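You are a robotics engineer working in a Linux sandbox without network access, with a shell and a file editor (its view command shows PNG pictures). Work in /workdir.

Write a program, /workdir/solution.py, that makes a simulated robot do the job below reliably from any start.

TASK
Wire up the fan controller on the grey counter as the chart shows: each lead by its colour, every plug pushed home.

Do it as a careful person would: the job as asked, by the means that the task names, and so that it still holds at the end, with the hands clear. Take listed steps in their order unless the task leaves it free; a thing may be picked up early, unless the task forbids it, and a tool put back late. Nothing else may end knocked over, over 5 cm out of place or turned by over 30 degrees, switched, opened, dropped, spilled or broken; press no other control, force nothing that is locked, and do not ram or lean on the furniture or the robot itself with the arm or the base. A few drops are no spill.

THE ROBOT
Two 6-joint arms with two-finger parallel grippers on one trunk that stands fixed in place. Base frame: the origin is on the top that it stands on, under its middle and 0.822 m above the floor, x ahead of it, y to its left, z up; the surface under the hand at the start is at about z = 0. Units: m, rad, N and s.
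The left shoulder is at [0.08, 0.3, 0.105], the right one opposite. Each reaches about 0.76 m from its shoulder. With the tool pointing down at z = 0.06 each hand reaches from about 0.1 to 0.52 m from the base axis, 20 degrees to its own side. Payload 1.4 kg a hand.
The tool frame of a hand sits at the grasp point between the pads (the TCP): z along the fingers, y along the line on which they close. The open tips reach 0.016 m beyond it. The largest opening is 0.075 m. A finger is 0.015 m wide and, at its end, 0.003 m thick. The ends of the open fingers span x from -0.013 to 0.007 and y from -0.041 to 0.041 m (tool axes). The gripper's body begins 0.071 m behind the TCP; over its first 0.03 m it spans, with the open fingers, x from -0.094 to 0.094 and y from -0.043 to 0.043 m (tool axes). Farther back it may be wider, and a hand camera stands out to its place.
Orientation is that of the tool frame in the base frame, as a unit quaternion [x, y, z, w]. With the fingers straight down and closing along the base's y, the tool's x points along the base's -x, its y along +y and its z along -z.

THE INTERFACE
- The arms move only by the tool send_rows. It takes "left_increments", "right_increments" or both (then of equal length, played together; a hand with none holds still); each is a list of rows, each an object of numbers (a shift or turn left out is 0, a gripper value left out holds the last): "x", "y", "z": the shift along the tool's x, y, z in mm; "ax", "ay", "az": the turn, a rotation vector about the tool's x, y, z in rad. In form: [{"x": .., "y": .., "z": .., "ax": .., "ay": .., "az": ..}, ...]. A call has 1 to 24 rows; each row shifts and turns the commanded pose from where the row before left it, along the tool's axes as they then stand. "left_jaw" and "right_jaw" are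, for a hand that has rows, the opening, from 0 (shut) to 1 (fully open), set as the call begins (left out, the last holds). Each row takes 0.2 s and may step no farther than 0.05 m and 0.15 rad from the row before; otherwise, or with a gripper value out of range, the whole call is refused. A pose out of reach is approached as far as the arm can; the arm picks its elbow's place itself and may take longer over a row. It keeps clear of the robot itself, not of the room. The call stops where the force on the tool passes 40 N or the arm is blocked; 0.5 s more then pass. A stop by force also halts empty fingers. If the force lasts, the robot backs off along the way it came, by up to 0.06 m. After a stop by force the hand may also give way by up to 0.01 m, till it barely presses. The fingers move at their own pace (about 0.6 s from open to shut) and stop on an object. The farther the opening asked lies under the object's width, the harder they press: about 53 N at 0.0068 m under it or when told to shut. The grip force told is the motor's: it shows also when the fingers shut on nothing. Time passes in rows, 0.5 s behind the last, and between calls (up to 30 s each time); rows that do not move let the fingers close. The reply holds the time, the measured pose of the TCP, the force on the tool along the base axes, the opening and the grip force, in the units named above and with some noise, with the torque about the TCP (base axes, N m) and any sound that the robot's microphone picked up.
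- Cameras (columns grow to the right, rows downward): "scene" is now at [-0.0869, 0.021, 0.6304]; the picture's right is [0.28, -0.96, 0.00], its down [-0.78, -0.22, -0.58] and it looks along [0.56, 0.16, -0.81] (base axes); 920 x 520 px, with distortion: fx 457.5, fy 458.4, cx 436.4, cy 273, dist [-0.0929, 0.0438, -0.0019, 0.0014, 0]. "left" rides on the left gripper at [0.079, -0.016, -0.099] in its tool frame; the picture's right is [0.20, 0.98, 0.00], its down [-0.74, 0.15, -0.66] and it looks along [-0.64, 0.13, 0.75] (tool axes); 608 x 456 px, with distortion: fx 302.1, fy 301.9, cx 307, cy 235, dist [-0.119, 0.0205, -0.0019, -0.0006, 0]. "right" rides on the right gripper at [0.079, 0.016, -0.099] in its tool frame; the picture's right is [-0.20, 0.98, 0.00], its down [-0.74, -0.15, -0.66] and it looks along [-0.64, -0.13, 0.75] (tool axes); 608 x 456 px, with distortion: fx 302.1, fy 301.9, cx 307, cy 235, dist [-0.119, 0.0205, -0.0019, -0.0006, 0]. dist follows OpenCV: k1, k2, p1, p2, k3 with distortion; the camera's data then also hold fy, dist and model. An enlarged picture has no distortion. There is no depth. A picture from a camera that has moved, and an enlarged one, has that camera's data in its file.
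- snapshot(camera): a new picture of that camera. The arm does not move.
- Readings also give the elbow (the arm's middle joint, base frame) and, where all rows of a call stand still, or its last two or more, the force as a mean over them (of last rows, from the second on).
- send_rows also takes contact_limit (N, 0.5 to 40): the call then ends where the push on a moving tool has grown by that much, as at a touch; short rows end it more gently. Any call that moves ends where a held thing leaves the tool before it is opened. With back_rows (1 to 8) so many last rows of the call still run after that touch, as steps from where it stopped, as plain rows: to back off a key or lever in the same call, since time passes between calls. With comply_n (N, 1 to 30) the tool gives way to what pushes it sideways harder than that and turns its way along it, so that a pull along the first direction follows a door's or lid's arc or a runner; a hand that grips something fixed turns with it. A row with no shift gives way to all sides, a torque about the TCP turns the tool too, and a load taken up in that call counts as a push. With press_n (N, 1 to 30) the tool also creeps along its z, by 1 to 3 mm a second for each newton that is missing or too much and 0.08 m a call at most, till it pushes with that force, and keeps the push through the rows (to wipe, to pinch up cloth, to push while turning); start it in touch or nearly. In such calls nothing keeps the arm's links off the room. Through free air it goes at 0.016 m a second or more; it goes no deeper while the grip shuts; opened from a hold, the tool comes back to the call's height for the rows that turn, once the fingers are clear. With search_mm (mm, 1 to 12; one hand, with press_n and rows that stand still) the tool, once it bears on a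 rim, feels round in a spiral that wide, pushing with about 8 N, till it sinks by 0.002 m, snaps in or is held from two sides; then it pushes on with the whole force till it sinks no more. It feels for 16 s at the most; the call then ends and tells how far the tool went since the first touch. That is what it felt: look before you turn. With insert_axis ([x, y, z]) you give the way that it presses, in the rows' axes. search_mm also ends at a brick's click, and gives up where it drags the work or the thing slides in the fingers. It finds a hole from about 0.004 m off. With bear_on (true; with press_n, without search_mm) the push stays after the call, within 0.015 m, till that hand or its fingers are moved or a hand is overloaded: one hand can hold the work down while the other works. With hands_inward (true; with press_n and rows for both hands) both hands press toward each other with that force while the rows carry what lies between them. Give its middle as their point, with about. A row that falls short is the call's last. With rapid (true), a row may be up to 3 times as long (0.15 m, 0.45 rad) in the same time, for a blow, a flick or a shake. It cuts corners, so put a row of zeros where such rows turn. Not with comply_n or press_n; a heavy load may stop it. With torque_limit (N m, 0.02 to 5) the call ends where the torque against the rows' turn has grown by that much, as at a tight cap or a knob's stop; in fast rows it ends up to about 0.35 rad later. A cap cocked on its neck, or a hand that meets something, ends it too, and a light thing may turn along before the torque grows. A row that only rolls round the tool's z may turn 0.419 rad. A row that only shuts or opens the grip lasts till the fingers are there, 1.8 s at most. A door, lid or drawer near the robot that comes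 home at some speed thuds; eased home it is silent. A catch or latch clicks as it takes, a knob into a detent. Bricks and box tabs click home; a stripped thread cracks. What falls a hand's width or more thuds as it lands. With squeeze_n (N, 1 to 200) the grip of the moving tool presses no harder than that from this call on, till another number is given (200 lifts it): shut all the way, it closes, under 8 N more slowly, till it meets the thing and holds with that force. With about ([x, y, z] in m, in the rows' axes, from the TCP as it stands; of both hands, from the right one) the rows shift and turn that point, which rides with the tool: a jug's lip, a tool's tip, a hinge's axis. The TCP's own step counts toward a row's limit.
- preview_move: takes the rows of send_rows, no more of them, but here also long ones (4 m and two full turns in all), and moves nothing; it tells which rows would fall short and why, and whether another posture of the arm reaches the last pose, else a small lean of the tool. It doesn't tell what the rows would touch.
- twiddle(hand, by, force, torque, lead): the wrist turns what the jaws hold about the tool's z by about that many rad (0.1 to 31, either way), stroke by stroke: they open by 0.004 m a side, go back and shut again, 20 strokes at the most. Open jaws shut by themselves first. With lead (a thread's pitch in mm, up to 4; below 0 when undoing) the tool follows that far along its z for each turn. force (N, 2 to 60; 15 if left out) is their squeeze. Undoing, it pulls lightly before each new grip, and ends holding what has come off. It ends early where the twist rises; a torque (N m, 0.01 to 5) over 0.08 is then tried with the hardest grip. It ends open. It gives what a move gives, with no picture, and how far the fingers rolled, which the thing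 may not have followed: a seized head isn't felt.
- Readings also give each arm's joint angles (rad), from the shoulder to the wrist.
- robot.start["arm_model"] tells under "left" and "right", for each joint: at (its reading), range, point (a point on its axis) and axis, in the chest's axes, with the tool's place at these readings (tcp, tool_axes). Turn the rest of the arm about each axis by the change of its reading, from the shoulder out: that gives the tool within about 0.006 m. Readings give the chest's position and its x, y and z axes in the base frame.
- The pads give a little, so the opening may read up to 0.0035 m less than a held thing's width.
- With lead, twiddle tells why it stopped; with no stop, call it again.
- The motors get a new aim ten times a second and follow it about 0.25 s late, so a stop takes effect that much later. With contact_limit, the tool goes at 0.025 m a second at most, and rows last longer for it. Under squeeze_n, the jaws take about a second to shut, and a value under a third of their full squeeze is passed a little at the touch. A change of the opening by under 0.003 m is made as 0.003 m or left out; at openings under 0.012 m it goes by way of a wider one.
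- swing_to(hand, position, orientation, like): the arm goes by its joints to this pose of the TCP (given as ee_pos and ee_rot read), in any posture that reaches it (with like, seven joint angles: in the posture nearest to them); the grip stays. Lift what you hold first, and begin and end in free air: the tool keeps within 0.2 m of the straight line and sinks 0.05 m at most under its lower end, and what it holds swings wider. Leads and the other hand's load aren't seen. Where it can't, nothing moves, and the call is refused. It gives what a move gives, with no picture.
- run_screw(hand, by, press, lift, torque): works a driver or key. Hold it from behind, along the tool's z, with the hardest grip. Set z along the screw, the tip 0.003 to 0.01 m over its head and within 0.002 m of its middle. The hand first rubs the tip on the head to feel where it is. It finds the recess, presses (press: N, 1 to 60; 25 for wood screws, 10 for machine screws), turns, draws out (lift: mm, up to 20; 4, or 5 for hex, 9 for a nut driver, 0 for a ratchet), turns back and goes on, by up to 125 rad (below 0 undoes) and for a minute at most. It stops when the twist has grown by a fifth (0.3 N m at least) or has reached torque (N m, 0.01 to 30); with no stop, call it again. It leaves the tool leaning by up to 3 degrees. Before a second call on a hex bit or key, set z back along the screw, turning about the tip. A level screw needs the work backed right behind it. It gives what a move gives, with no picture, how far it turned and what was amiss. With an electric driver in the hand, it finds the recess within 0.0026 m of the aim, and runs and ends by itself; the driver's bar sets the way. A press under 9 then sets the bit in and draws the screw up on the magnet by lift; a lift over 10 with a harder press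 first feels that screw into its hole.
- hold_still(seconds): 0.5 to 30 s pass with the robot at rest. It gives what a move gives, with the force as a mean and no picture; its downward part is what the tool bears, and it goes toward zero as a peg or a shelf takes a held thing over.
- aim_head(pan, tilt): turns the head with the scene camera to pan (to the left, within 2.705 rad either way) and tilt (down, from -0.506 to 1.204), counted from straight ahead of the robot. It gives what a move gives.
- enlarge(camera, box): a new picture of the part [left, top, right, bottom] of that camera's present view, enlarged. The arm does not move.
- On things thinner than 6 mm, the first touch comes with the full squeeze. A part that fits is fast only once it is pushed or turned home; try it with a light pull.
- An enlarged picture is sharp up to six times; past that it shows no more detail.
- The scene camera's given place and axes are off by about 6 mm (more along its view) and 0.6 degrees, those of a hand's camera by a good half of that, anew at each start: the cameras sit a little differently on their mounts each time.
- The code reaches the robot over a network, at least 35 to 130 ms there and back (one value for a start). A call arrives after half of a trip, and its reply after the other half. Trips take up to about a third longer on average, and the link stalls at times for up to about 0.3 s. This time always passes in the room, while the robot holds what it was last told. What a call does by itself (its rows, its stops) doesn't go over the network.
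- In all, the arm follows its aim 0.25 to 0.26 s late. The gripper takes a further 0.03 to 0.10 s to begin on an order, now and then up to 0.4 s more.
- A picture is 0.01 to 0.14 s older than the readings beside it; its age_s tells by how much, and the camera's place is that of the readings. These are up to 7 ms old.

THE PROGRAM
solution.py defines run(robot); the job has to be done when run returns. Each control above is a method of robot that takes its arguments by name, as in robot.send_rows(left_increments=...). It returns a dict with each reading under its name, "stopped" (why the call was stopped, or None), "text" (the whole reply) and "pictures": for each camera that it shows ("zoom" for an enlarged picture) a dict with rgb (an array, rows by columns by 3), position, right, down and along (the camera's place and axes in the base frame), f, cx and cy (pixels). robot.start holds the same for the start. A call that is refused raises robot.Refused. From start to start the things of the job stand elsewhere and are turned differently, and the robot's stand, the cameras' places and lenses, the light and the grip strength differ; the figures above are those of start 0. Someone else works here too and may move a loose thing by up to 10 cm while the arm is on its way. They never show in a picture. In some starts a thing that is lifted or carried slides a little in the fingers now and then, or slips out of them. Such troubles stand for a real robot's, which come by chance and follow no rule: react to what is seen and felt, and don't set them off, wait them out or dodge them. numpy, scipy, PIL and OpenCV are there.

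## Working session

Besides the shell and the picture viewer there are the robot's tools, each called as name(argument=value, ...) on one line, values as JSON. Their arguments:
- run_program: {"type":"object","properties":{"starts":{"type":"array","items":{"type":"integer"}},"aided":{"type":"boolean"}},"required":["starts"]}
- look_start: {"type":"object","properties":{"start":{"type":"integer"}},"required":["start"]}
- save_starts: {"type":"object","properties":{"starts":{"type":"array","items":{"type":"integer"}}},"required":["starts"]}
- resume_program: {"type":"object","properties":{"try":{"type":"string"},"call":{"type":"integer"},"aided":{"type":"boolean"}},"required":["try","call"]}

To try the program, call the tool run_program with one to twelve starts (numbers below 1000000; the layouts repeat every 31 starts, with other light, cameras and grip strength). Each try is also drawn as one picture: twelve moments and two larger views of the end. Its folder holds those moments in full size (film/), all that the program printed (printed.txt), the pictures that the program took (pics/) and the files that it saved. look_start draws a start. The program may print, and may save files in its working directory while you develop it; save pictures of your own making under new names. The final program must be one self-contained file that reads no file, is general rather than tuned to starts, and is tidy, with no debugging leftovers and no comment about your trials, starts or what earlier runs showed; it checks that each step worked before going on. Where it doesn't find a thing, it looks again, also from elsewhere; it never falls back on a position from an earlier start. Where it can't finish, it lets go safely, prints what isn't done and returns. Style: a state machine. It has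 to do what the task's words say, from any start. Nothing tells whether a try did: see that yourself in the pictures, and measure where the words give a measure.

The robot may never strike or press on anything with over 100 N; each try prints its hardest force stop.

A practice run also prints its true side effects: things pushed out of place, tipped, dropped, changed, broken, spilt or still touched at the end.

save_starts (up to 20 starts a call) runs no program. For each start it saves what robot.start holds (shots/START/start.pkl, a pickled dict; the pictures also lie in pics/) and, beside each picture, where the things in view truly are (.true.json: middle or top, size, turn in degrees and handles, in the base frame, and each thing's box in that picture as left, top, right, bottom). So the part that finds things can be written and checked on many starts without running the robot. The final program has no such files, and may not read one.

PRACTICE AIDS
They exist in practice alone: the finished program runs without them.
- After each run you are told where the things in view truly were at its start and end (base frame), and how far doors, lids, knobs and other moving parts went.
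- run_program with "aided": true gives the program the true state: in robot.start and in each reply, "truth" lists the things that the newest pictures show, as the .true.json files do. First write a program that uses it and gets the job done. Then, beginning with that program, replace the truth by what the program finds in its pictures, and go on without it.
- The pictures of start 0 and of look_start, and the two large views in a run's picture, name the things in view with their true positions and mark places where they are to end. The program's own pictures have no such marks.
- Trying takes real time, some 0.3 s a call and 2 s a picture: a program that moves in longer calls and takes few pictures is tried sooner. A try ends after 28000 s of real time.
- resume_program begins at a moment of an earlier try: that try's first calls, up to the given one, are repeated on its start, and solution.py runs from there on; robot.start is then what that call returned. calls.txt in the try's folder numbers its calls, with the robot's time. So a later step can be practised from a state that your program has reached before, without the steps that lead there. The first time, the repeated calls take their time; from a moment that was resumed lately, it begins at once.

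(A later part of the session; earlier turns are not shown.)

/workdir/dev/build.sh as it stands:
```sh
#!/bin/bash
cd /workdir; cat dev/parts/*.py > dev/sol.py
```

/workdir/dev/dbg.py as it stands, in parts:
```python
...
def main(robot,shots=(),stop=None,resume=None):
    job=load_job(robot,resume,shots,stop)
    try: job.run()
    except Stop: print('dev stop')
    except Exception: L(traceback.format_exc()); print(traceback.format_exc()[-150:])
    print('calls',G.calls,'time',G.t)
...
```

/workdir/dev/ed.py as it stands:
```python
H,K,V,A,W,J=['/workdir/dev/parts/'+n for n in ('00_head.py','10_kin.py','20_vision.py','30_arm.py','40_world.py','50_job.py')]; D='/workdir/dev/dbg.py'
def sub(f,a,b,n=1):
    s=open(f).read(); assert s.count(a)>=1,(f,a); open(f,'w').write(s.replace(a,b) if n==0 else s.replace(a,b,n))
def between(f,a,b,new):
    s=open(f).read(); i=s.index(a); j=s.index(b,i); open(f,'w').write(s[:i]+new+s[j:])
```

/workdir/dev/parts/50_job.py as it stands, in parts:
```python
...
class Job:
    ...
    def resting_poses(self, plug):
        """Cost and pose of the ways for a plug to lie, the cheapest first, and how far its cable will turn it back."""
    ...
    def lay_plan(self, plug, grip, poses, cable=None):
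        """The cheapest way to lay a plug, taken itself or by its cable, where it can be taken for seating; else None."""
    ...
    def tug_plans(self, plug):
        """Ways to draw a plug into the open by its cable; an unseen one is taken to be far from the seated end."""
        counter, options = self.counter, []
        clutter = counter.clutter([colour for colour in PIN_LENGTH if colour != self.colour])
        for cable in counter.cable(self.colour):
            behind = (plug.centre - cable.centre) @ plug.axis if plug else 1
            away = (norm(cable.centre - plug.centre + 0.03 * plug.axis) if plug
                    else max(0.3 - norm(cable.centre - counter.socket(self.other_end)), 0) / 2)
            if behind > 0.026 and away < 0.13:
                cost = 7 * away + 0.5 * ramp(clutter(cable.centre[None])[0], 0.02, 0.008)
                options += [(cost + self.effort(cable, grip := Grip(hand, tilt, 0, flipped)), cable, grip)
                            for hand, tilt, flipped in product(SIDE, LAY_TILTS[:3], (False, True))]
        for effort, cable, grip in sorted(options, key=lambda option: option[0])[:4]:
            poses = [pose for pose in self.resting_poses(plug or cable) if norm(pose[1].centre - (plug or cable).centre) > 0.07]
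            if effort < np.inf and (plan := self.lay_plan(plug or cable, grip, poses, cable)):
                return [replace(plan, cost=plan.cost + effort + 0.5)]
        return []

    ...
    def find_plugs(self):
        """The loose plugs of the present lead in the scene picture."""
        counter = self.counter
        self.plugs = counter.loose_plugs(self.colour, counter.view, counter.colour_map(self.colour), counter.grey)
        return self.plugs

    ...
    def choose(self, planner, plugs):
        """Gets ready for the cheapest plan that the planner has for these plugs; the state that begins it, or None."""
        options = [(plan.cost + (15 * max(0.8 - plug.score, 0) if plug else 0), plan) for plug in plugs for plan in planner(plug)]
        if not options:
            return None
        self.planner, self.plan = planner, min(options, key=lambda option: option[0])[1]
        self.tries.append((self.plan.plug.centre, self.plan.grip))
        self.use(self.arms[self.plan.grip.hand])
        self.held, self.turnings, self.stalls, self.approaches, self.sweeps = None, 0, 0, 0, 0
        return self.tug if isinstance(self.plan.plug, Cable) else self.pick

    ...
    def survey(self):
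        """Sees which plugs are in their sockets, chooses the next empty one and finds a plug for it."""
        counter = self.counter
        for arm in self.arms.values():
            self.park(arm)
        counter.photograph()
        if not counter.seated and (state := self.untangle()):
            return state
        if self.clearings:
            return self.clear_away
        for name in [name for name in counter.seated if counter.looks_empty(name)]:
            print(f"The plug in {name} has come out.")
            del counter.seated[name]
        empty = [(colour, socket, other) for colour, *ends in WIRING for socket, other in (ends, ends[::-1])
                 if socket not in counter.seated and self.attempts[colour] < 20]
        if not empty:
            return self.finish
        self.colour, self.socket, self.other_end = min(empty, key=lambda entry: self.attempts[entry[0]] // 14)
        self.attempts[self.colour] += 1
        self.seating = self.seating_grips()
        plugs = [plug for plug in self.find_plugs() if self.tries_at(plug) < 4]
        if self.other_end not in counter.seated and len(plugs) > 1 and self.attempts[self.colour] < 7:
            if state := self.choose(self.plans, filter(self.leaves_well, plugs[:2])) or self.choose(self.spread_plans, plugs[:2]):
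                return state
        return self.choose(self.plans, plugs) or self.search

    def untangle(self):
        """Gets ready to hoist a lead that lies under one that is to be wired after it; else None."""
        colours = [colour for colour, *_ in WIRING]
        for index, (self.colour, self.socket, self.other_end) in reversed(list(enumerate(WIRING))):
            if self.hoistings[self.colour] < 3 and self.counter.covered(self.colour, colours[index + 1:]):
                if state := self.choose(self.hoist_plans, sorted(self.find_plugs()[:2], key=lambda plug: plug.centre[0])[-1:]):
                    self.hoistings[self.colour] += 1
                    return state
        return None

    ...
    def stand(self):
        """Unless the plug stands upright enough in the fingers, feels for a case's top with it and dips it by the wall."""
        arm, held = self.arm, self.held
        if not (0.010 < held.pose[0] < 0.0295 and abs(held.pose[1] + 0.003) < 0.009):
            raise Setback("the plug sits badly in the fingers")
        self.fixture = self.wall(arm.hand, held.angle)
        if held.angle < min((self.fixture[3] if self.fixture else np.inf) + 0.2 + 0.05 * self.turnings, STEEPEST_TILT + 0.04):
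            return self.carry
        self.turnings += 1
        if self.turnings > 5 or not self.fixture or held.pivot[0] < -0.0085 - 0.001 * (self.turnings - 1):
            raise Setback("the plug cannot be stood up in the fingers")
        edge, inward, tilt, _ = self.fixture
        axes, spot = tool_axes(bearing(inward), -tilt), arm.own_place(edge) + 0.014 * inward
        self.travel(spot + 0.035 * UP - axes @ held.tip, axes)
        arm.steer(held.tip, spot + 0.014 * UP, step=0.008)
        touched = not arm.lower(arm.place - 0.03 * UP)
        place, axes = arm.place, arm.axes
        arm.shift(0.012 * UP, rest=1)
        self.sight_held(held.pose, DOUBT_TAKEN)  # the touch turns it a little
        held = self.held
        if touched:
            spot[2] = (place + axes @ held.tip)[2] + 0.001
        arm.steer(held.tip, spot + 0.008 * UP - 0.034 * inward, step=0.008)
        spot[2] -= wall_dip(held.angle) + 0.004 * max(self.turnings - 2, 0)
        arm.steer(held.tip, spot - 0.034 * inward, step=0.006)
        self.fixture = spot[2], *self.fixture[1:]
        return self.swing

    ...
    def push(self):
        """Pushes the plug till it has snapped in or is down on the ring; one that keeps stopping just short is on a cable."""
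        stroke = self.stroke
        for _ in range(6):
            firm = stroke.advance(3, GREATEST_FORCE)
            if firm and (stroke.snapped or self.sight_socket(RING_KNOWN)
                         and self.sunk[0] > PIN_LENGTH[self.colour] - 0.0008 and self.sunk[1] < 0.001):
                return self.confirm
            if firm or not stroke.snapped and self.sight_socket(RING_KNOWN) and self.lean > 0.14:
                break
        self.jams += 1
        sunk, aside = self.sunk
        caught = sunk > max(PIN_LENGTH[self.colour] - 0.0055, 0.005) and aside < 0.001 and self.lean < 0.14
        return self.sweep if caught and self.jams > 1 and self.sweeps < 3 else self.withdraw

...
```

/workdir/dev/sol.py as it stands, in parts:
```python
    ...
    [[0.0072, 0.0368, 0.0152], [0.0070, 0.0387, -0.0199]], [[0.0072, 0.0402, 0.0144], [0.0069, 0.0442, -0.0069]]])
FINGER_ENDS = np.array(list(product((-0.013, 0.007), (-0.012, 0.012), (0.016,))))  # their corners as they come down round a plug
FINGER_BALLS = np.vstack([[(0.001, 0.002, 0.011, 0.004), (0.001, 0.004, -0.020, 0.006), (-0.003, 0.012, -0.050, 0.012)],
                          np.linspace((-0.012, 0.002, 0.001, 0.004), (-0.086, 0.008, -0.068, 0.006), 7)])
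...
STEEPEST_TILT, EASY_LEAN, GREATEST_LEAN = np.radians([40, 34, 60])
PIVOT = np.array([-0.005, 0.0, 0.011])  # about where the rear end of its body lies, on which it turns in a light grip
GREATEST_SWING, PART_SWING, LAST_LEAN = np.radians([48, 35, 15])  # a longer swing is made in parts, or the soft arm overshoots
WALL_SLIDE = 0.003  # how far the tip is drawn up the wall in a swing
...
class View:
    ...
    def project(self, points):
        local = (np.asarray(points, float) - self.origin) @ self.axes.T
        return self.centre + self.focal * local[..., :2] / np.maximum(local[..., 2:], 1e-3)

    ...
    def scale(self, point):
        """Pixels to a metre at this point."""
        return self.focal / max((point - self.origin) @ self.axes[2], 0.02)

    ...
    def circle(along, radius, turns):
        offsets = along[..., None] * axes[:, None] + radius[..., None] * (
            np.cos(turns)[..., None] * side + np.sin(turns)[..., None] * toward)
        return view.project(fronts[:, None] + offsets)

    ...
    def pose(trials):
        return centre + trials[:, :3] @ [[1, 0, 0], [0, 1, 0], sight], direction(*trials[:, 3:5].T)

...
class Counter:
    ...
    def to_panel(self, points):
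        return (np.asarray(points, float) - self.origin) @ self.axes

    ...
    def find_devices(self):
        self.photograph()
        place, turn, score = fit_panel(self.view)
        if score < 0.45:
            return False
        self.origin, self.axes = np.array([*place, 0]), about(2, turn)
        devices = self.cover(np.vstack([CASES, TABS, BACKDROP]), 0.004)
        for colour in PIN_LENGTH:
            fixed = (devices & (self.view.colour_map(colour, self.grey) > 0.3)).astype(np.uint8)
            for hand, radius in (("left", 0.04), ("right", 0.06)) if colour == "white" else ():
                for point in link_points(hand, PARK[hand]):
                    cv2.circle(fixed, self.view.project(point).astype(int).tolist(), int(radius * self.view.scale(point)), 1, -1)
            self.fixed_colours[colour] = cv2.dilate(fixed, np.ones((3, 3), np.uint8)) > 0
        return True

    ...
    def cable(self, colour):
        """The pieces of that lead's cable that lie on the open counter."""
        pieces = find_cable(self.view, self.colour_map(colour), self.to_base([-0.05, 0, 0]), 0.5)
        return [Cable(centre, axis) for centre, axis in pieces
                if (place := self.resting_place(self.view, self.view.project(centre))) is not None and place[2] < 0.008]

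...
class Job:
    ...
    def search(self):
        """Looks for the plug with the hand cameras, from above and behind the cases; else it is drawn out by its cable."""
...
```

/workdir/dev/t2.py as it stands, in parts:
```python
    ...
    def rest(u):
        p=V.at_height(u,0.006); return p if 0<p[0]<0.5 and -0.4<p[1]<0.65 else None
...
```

```bash
cd /workdir; python - <<'EOF'
import sys
sys.path.insert(0,'dev')
from ed import *
sub(H,'''FINGER_ENDS = np.array(list(product((-0.013, 0.007), (-0.012, 0.012), (0.016,))))  # their corners as they come down round a plug
''','''FINGER_ENDS = np.array(list(product((-0.013, 0.007), (-0.012, 0.012), (0.016,))))  # their corners round a plug
''')
sub(H,'''  # a longer swing is made in parts, or the soft arm overshoots''','''  # a longer swing is made in parts, lest it overshoot''')
sub(W,'''                    cv2.circle(fixed, self.view.project(point).astype(int).tolist(), int(radius * self.view.scale(point)), 1, -1)
''','''                    pixel = self.view.project(point).astype(int).tolist()
                    cv2.circle(fixed, pixel, int(radius * self.view.scale(point)), 1, -1)
''')
sub(J,'''            poses = [pose for pose in self.resting_poses(plug or cable) if norm(pose[1].centre - (plug or cable).centre) > 0.07]
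            if effort < np.inf and (plan := self.lay_plan(plug or cable, grip, poses, cable)):
''','''            part = plug or cable
            poses = [pose for pose in self.resting_poses(part) if norm(pose[1].centre - part.centre) > 0.07]
            if effort < np.inf and (plan := self.lay_plan(part, grip, poses, cable)):
''')
sub(J,'''        options = [(plan.cost + (15 * max(0.8 - plug.score, 0) if plug else 0), plan) for plug in plugs for plan in planner(plug)]
''','''        options = [(plan.cost + (15 * max(0.8 - plug.score, 0) if plug else 0), plan)
                   for plug in plugs for plan in planner(plug)]
''')
sub(J,'''            if state := self.choose(self.plans, filter(self.leaves_well, plugs[:2])) or self.choose(self.spread_plans, plugs[:2]):
                return state
''','''            ends = plugs[:2]
            if state := self.choose(self.plans, filter(self.leaves_well, ends)) or self.choose(self.spread_plans, ends):
                return state
''')
sub(J,'''                if state := self.choose(self.hoist_plans, sorted(self.find_plugs()[:2], key=lambda plug: plug.centre[0])[-1:]):
''','''                rear = sorted(self.find_plugs()[:2], key=lambda plug: plug.centre[0])[-1:]
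                if state := self.choose(self.hoist_plans, rear):
''')
sub(J,'''        if held.angle < min((self.fixture[3] if self.fixture else np.inf) + 0.2 + 0.05 * self.turnings, STEEPEST_TILT + 0.04):
''','''        upright = self.fixture[3] + 0.2 + 0.05 * self.turnings if self.fixture else np.inf
        if held.angle < min(upright, STEEPEST_TILT + 0.04):
''')
sub(J,'''"""Pushes the plug till it has snapped in or is down on the ring; one that keeps stopping just short is on a cable."""''',
'''"""Pushes the plug till it has snapped in or is down on the ring; one that keeps stopping short is on a cable."""''')
EOF
sed -n 250,262p dev/parts/50_job.py; sh dev/build.sh; awk 'length>125{print FILENAME": "FNR": "length}' dev/parts/*.py; sh dev/sum.sh 069_start215 | tail -22
```

```text
        clinging = self.planner == self.spread_plans
        return self.counter.in_the_open(other) and (far and not clinging or norm(other.centre - plug.centre) > 0.11)

    def spread_plans(self, plug):
        """Ways to open a lead out: one plug is laid well away from the other, which can then go to the present socket."""
        socket, other, poses = self.counter.socket(self.socket), self.twin(plug), []
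        for cost, rest, spring in self.resting_poses(plug):
            apart, span, depth = norm(rest.centre - other.centre), norm(rest.centre - socket), self.counter.to_panel(rest.centre)[0]
            if 0.14 < apart < 0.3 and 0.13 < span < 0.38 and depth < -0.09:
                poses.append((cost + 5 * (max(0.18 - apart, 0) + max(span - 0.33, 0) + max(depth + 0.11, 0)), rest, spring))
        return self.lay_plans(plug, sorted(poses, key=lambda pose: pose[0]))

    def clearing_plans(self, plug):
dev/parts/50_job.py: 257: 132
1159 whi buz.ALA L (294,347) c1.63 t0 F ->(300,350)@135
1161 whi buz.ALA L (294,347) c0.82 t13 22/-6/68 24/-5/51 24/-3/34 c OK
1268 ora bat.LIG R (371,-88) c1.09 t29 ->(225,-250)@165
1271 ora bat.LIG L (371,-88) c1.28 t-14 F ->(175,-175)@-120 !hand cannot get to lead
1283 ora bat.LIG R (328,-81) c1.14 t-29 F ->(200,-150)@135
1317 ora bat.LIG R (371,-88) c0.69 t32
1319 ora bat.LIG R (371,-88) c1.29 t32 r14 !plug is not where it was
1330 ora bat.LIG R (371,-88) c1.09 t32
1332 ora bat.LIG R (371,-88) c1.53 t-29 F ->(275,-125)@119
1364 ora bat.LIG R (274,-122) c1.22 t0 ->(225,-325)@-135
1397 ora bat.LIG R (197,-149) c0.79 t32 !plug is not properly in fingers
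1432 ora bat.LIG R (228,-293) c0.82 t32 24/-6/56 24/-3/30 c OK
1507 ora gri.LIG R (195,-70) c0.91 t23 20/-4/65 23/-6/31 c OK
1587 gre con.MEA L (264,-54) c0.88 t2 19/1/90 19/-1/63 20/-5/26 c c OK
1734 gre hub.MEA L (266,27) c1.49 t14 F ->(200,25)@-135
1767 gre hub.MEA L (202,19) c1.12 t13 21/-2/70 23/-4/48 24/-4/28 c OK
1875 yel con.PIT L (356,379) c0.96 t0 ->(225,425)@-149
1907 yel con.PIT L (398,370) c0.60 t23
1909 yel con.PIT L (398,370) c0.65 t13 19/-2/79 21/-5/48 22/-6/25 c OK
2008 yel hub.PIT L (235,415) c0.74 t32 19/-7/58 !plug has left fingers
2053 yel hub.PIT L (504,448) c1.03 t-14 ->(425,475)@180
2084 yel hub.PIT L (426,468) c0.68 t2 21/-2/86 23/-5/51 24/-6/34 c w OK
```

```bash
cd /workdir; python - <<'EOF'
import sys
sys.path.insert(0,'dev')
from ed import *
sub(J,'''            apart, span, depth = norm(rest.centre - other.centre), norm(rest.centre - socket), self.counter.to_panel(rest.centre)[0]
''','''            apart, span = norm(rest.centre - other.centre), norm(rest.centre - socket)
            depth = self.counter.to_panel(rest.centre)[0]
''')
EOF
sh dev/build.sh; sh dev/sum.sh 069_start215 | head -24; ls runs/069_start215/st | sort -n | awk '$1+0>780 && $1+0<1000' | tr '\n' ' '; grep -n "== \|sunk" runs/069_start215/log.txt | awk -F: '{print $2}' | awk '$1>=800 && $1<=930' | cut -c1-90
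cat > solution.py <<'EOF'
import sys; sys.path.insert(0,'/workdir/dev')
import dbg,sol
def run(robot): dbg.main(robot,shots=('release','sweep'),resume=('069_start215',808),stop=lambda j,n:n=='survey')
EOF
```

```text
20 whi con.ALA R (412,-84) c0.26 t0 ->(250,-175)@119
50 whi con.ALA R (452,-74) c0.31 t14 ->(250,-175)@119
84 red con.POW L (228,142) c0.98 t0 F ->(200,-25)@-105
115 red con.POW R (192,-27) c0.64 t13 21/-2/75 23/-5/45 23/-4/37 c OK
216 red bat.POW L (140,93) c1.48 t14 ->(175,50)@-135
249 red bat.POW R (173,54) c1.02 t2 24/-2/87 25/-1/50 24/-0/38 c OK
347 blu con.FAN L (226,329) c0.73 t32 20/-4/58 22/-6/22 c OK
420 blu blo.FAN L (206,292) c0.99 t13 20/-1/64 20/-0/40 c OK
505 whi con.ALA L (260,-161) c1.44 t-29 ->(175,0)@119
508 whi con.ALA L (260,-161) c1.49 t-14 F ->(225,0)@29
542 whi con.ALA L (243,-146) c0.78 t32 20/-7/58 22/-7/28 c OK
617 whi buz.ALA R (262,-8) c1.45 t-29 ->(200,-25)@-135
621 whi buz.ALA L (262,-8) c0.93 t-32 [stop625] !plug is not where it was
634 whi buz.ALA R (262,-7) c1.63 t-29 ->(175,-25)@-135
638 whi buz.ALA L (262,-7) c1.33 t-32 !plug is not where it was
649 whi buz.ALA R (262,-7) c1.78 t-29 ->(175,-25)@-135
653 whi buz.ALA L (262,-7) c1.72 t-33 !plug is not where it was
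664 whi buz.ALA R (262,-7) c1.93 t-29 ->(175,-25)@-135
667 whi buz.ALA R (262,-7) c1.91 t-29 ->(175,-25)@-135 !plug is not where it was
685 search
692 whi buz.ALA R (247,-20) c1.45 t-29 ->(175,-25)@-135 !plug is not where it was
702 search
708 whi buz.ALA L (245,-19) c1.72 t-29 ->(175,50)@150
782.pkl 793.pkl 808.pkl 812.pkl 818.pkl 825.pkl 827.pkl 833.pkl 842.pkl 862.pkl 866.pkl 870.pkl 877.pkl 879.pkl 885.pkl 896.pkl 914.pkl 918.pkl 924.pkl 934.pkl 950.pkl 954.pkl 958.pkl 969.pkl 985.pkl 989.pkl 993.pkl  808 1290 1329 == stand white buzzer ALARM left
 808 1290 1329 == carry white buzzer ALARM left
 812 1297 1337 == aim white buzzer ALARM left
 818 1306 1345 == enter white buzzer ALARM left
 820 1307 1347   sunk [1.7 0.3] F 5.3 travel 3.0 
 825 1313 1352   sunk [1.7 0.3] F 13.8 travel 11.0 
 825 1313 1352 == withdraw white buzzer ALARM left
 827 1316 1355 == aim white buzzer ALARM left
 833 1324 1364 == enter white buzzer ALARM left
 837 1328 1368   sunk [0.4 0.1] F 6.9 travel 8.8 
 842 1335 1374   sunk [8.5 0. ] F 4.8 travel 16.8 
 842 1335 1374 == push white buzzer ALARM left
 846 1339 1378   sunk [9.2 0. ] F 12.0 travel 22.8 
 850 1343 1382   sunk [11.  0.] F 17.5 travel 28.8 
 854 1347 1386   sunk [11.5  0. ] F 20.6 travel 34.8 
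 858 1350 1391   sunk [11.6  0. ] F 23.8 travel 40.8 
 862 1354 1394   sunk [11.5  0.1] F 31.1 travel 46.8 
 862 1354 1394 == withdraw white buzzer ALARM left
 866 1362 1403 == aim white buzzer ALARM left
 870 1368 1410 == enter white buzzer ALARM left
 872 1370 1413   sunk [1.6 0.9] F 5.0 travel 5.7 
 877 1376 1418   sunk [1.6 0.9] F 12.8 travel 13.7 
 877 1376 1418 == withdraw white buzzer ALARM left
 879 1379 1421 == aim white buzzer ALARM left
 885 1387 1431 == enter white buzzer ALARM left
 891 1393 1437   sunk [3.9 0.1] F 6.0 travel 12.9 
 896 1399 1443   sunk [8.9 0.1] F 11.7 travel 20.9 
 896 1399 1443 == push white buzzer ALARM left
 900 1403 1448   sunk [10.   0.1] F 14.5 travel 26.9 
 904 1407 1453   sunk [12.   0.1] F 23.2 travel 32.9 
 908 1411 1457   sunk [12.   0.1] F 24.9 travel 38.9 
 912 1415 1461   sunk [11.6  0.2] F 24.6 travel 44.9 
 914 1416 1463   sunk [11.7  0.1] F 32.3 travel 46.9 
 914 1416 1463 == withdraw white buzzer ALARM left
 918 1424 1471 == aim white buzzer ALARM left
 924 1431 1481 == enter white buzzer ALARM left
 929 1436 1486   sunk [3.2 0. ] F 6.4 travel 11.0 
```

resume_program(try="069_start215", call=808)

```text
start 215: the program ran to its end; ended at 1549 s after 202 calls; force stops 0; side effects: none; picture: runs/072_start215/film.png
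truly, at the start (base frame, m): yellow lead middle [0.413, 0.51, 0.002]; yellow plug middle [0.358, 0.389, 0.006], turned 165.0 degrees; yellow plug middle [0.4, 0.377, 0.006], turned -15.0 degrees; green lead middle [0.19, -0.16, 0.002]; green plug middle [0.227, -0.031, 0.006], turned 155.0 degrees; green plug middle [0.266, -0.05, 0.006], turned -26.0 degrees; white lead middle [0.452, -0.204, 0.002]; white plug middle [0.414, -0.08, 0.006], turned -167.0 degrees; white plug middle [0.456, -0.069, 0.006], turned 13.0 degrees; blue lead middle [0.178, 0.46, 0.002]; blue plug middle [0.184, 0.329, 0.006], turned -168.0 degrees; blue plug middle [0.227, 0.339, 0.006], turned -168.0 degrees; red lead middle [0.26, 0.275, 0.002]; red plug middle [0.188, 0.166, 0.006], turned 156.0 degrees; red plug middle [0.228, 0.148, 0.006], turned 149.0 degrees; orange lead middle [0.329, -0.211, 0.002]
truly, at the end (base frame, m): yellow lead middle [0.413, 0.51, 0.002]; yellow plug middle [0.358, 0.389, 0.006], turned -15.0 degrees; yellow plug middle [0.4, 0.377, 0.006], turned -15.0 degrees; green lead middle [0.188, -0.16, 0.002]; green plug middle [0.227, -0.034, 0.006], turned -27.0 degrees; green plug middle [0.266, -0.05, 0.006], turned -28.0 degrees; white lead middle [0.416, 0.181, 0.059]; white plug middle [0.52, 0.2, 0.052], turned 9.0 degrees; white plug middle [0.337, 0.13, 0.052], turned -12.0 degrees; blue lead middle [0.464, 0.038, 0.094]; blue plug middle [0.52, 0.07, 0.054], turned 119.0 degrees; blue plug middle [0.337, 0.08, 0.054], turned 160.0 degrees; red lead middle [0.469, 0.011, 0.081]; red plug middle [0.519, -0.062, 0.054], turned 138.0 degrees; red plug middle [0.337, 0.03, 0.054], turned -110.0 degrees; orange lead middle [0.329, -0.211, 0.002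]
dev stop
calls 1010 time 1549.2
```

```bash
cd /workdir; grep "== \|sunk\|!!" runs/072_start215/log.txt | cut -c1-80; ls runs/072_start215/dbg | tr '\n' ' '
```

```text
 808    0  619 == carry white buzzer ALARM left
 812 1297  627 == aim white buzzer ALARM left
 816 1303  632 == enter white buzzer ALARM left
 821 1308  636   sunk [4.5 0. ] F 6.9 travel 12.4 
 826 1315  643   sunk [8.8 0. ] F 7.4 travel 20.4 
 826 1315  643 == push white buzzer ALARM left
 830 1319  646   sunk [9.7 0.1] F 13.8 travel 26.4 
 834 1323  650   sunk [11.4  0. ] F 21.1 travel 32.4 
 838 1327  654   sunk [11.6  0.1] F 24.2 travel 38.4 
 842 1331  658   sunk [11.7  0. ] F 26.1 travel 44.4 
 844 1332  660   sunk [11.7  0. ] F 28.9 travel 46.4 
 844 1332  660 == withdraw white buzzer ALARM left
 848 1340  667 == aim white buzzer ALARM left
 852 1345  672 == enter white buzzer ALARM left
 858 1351  677   sunk [4.1 0. ] F 4.9 travel 14.8 
 863 1356  682   sunk [8.8 0. ] F 11.0 travel 22.8 
 863 1356  682 == push white buzzer ALARM left
 867 1361  687   sunk [9.9 0.1] F 15.4 travel 28.8 
 871 1365  691   sunk [11.9  0. ] F 18.1 travel 34.8 
 875 1369  696   sunk [11.8  0. ] F 22.4 travel 40.8 
 879 1373  701   sunk [11.4  0. ] F 28.1 travel 46.8 
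 879 1373  701 == sweep white buzzer ALARM left
 892 1397  723 == carry white buzzer ALARM left
 896 1401  729 == aim white buzzer ALARM left
 906 1416  746 == enter white buzzer ALARM left
 911 1420  751   sunk [4.4 0. ] F 5.6 travel 11.7 
 916 1427  759   sunk [8.9 0. ] F 9.4 travel 19.7 
 916 1427  759 == push white buzzer ALARM left
 920 1430  762   sunk [9.7 0. ] F 14.1 travel 25.7 
 924 1434  767   sunk [12.  0.] F 18.2 travel 31.7 
 928 1438  772   sunk [11.8  0. ] F 21.1 travel 37.7 
 932 1442  777   sunk [11.8  0. ] F 26.3 travel 43.7 
 935 1445  781   sunk [11.9  0. ] F 30.4 travel 47.7 
 935 1445  781 == withdraw white buzzer ALARM left
 939 1453  790 == aim white buzzer ALARM left
 945 1461  799 == enter white buzzer ALARM left
 951 1467  806   sunk [6.8 0. ] F 2.1 travel 13.0 
 955 1471  811   sunk [9.1 0. ] F 11.5 travel 19.0 
 955 1471  811 == push white buzzer ALARM left
 959 1476  816   sunk [9.8 0. ] F 11.9 travel 25.0 
 962 1480  820 == confirm white buzzer ALARM left
 966 1485  825   sunk [12.7  0.1] F 0.4 travel 17.9 snap
 966 1485  825 == sweep white buzzer ALARM left
 978 1508  847 == carry white buzzer ALARM left
 982 1512  852 == aim white buzzer ALARM left
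 986 1519  859 == enter white buzzer ALARM left
 992 1525  865   sunk [3.5 0.1] F 3.7 travel 12.4 
 997 1530  870   sunk [8.1 0. ] F 8.2 travel 20.4 
 997 1530  870 == push white buzzer ALARM left
1001 1535  875   sunk [9.5 0.1] F 13.2 travel 26.4 
1004 1539  878 == confirm white buzzer ALARM left
1007 1543  883   sunk [13.7  0.1] F -0.8 travel 19.7 snap
1007 1543  883 == release white buzzer ALARM left
0811_held.jpg 0812_held.jpg 0814_held.jpg 0816_held.jpg 0821_held.jpg 0826_held.jpg 0830_held.jpg 0834_held.jpg 0838_held.jpg 0842_held.jpg 0844_held.jpg 0847_held.jpg 0848_held.jpg 0850_held.jpg 0852_held.jpg 0858_held.jpg 0863_held.jpg 0867_held.jpg 0871_held.jpg 0875_held.jpg 0879_held.jpg 0891_held.jpg 0892_after_sweep.jpg 0895_held.jpg 0896_held.jpg 0898_held.jpg 0900_held.jpg 0902_held.jpg 0904_held.jpg 0906_held.jpg 0911_held.jpg 0916_held.jpg 0920_held.jpg 0924_held.jpg 0928_held.jpg 0932_held.jpg 0935_held.jpg 0938_held.jpg 0939_held.jpg 0941_held.jpg 0943_held.jpg 0945_held.jpg 0951_held.jpg 0955_held.jpg 0959_held.jpg 0966_held.jpg 0977_held.jpg 0978_after_sweep.jpg 0981_held.jpg 0982_held.jpg 0984_held.jpg 0986_held.jpg 0992_held.jpg 0997_held.jpg 1001_held.jpg 1007_held.jpg 1010_after_release.jpg 
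```

```bash
cd /workdir; python - <<'EOF'
import cv2,numpy as np
fs='0816_held 0879_held 0891_held 0896_held 0906_held 0935_held 0966_held 0982_held 1007_held'.split()
ims=[cv2.resize(cv2.imread('runs/072_start215/dbg/%s.jpg'%f),(456,342)) for f in fs]
for i,f in zip(ims,fs): cv2.putText(i,f,(5,20),0,0.6,(0,0,255),2)
cv2.imwrite('view/m0.png',np.vstack([np.hstack(ims[i:i+3]) for i in (0,3,6)]))
EOF
```

```text
(no output)
```

View /workdir/view/m0.png

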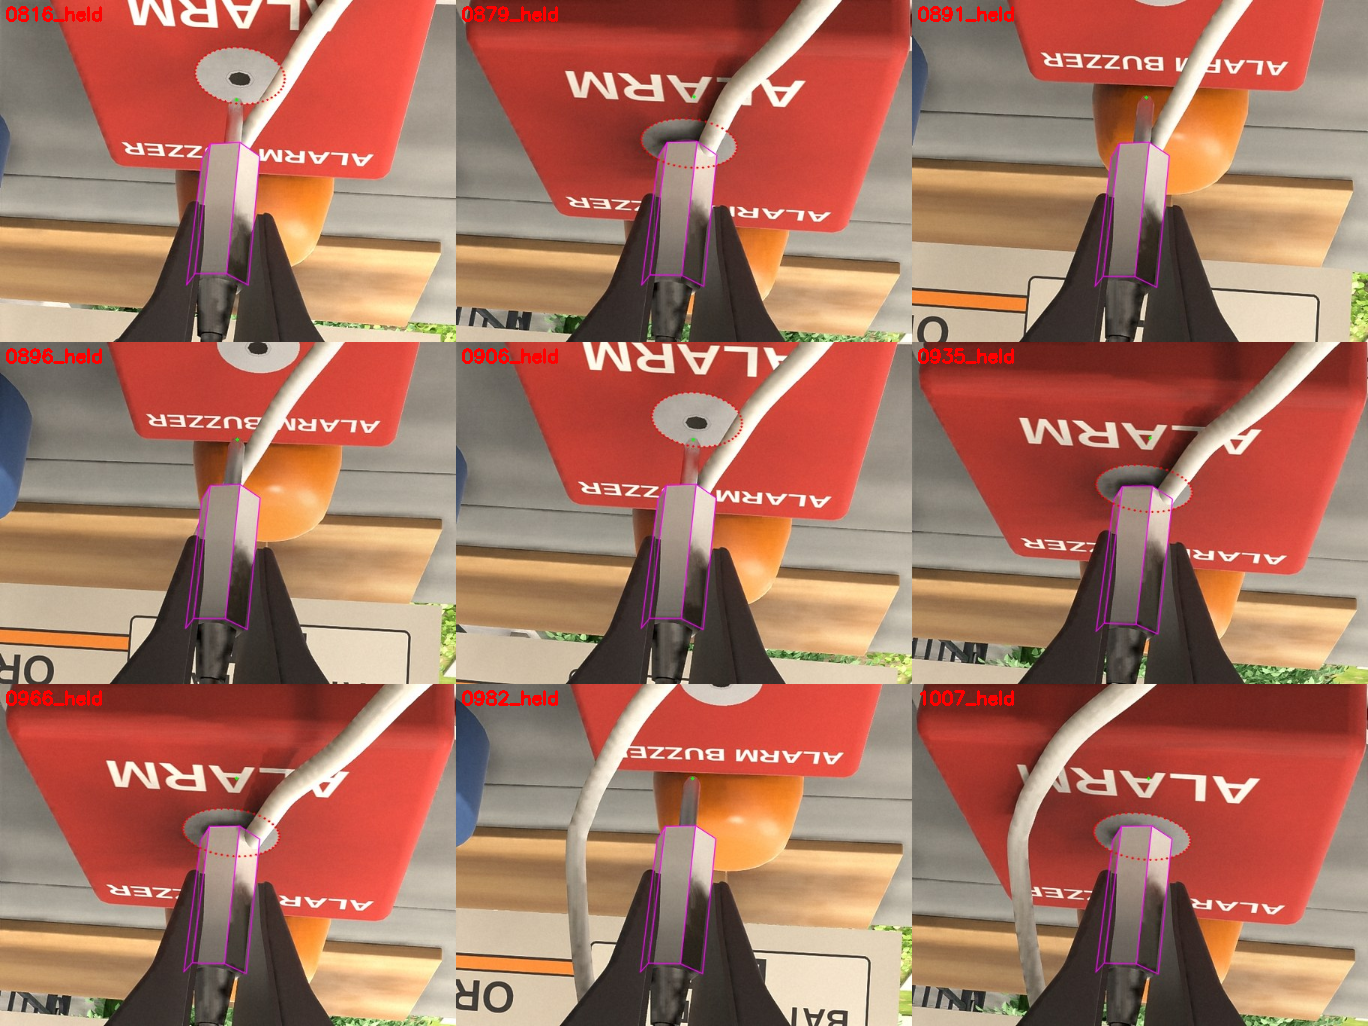

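```bash
cd /workdir; python - <<'EOF'
import glob,re
for f in sorted(glob.glob('runs/06[679]_*/log.txt')):
    st=None; last=None; out=[]; col=None
    for l in open(f):
        m=re.search(r'== (\w+) (\w+) (\w+ \w+)',l)
        if m:
            if st=='push' and m[1]=='withdraw': out.append('J%s'%last)
            if st=='confirm' and m[1]=='sweep': out.append('S%s'%last)
            if m[1] in('release','recover','survey') :
                if out: print(f[5:17],l.split()[0],col,' '.join(out),'->',m[1],last)
                out=[]
            st=m[1]; col=m[2]+' '+m[3]
        m=re.search(r'sunk \[\s*(\S+)\s+(\S+)\s*\] F (\S+)',l)
        if m: last='(%s,%s,F%.0f)'%(m[1],m[2],float(m[3]))
EOF
```

```text
066_start132 732 white buzzer ALARM S(10.1,0.2,F1) -> release (12.9,0.,F1)
066_start135 1213 yellow controller PIT S(9.3,0.2,F-1) -> release (13.8,0.,F-2)
066_start137 1363 orange battery LIGHT J(3.8,0.1,F24) -> release (9.3,0.1,F-2)
066_start139 1160 yellow controller PIT S(12.6,0.3,F-4) -> release (13.6,0.1,F-3)
067_start170 830 white controller ALARM J(4.4,0.3,F12) J(12.1,0.2,F29) S(12.5,0.1,F1) S(12.3,0.,F-1) J(11.6,0.,F28) S(12.5,0.1,F0) -> release (10.9,0.2,F1)
067_start173 792 blue controller FAN J(6.9,0.2,F28) J(7.1,0.3,F29) -> release (8.5,0.3,F1)
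067_start173 1993 yellow controller PIT S(10.8,0.1,F-0) S(10.1,0.1,F-0) -> release (14.,0.,F-7)
067_start181 1113 green controller MEAT S(11.4,0.1,F-2) -> release (13.7,0.1,F-2)
067_start181 1611 yellow hub PIT J(11.8,0.1,F28) J(12.,0.2,F29) -> release (13.1,0.,F-1)
069_start187 520 blue blower FAN J(7.1,0.2,F28) S(6.1,0.1,F-1) -> release (9.3,0.2,F0)
069_start193 1245 green controller MEAT J(11.5,0.2,F28) J(11.9,0.1,F29) J(9.7,0.1,F30) J(12.2,0.2,F30) J(11.8,0.2,F27) J(11.8,0.2,F31) J(9.8,0.1,F29) J(12.,0.2,F30) J(11.7,0.1,F30) -> recover (11.7,0.1,F30)
069_start202 921 white controller ALARM J(21.3,2.5,F35) J(21.8,2.8,F31) J(20.9,1.6,F29) J(6.4,0.4,F28) -> release (14.,0.,F0)
069_start202 1624 yellow controller PIT S(9.9,0.,F-2) -> release (13.9,0.,F-2)
069_start205 1022 white buzzer ALARM J(11.7,0.,F28) J(11.8,0.,F27) J(8.5,0.,F27) J(9.1,0.1,F29) J(11.7,0.,F29) S(11.1,0.2,F2) -> release (13.5,0.1,F0)
069_start210 1392 yellow controller PIT J(11.9,0.1,F30) S(10.3,0.2,F0) -> release (13.8,0.1,F-5)
069_start215 1140 white buzzer ALARM J(11.5,0.1,F31) J(11.7,0.1,F32) J(8.2,0.,F30) J(9.7,0.2,F27) J(11.6,0.1,F27) J(11.5,0.1,F28) J(8.1,0.,F30) J(11.7,0.1,F28) -> recover (11.7,0.1,F28)
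069_start215 1726 green controller MEAT S(10.2,0.1,F-1) -> release (13.7,0.1,F-3)
069_start216 1170 green controller MEAT J(11.6,0.1,F27) S(12.3,0.2,F-1) -> release (13.8,0.,F-1)
```

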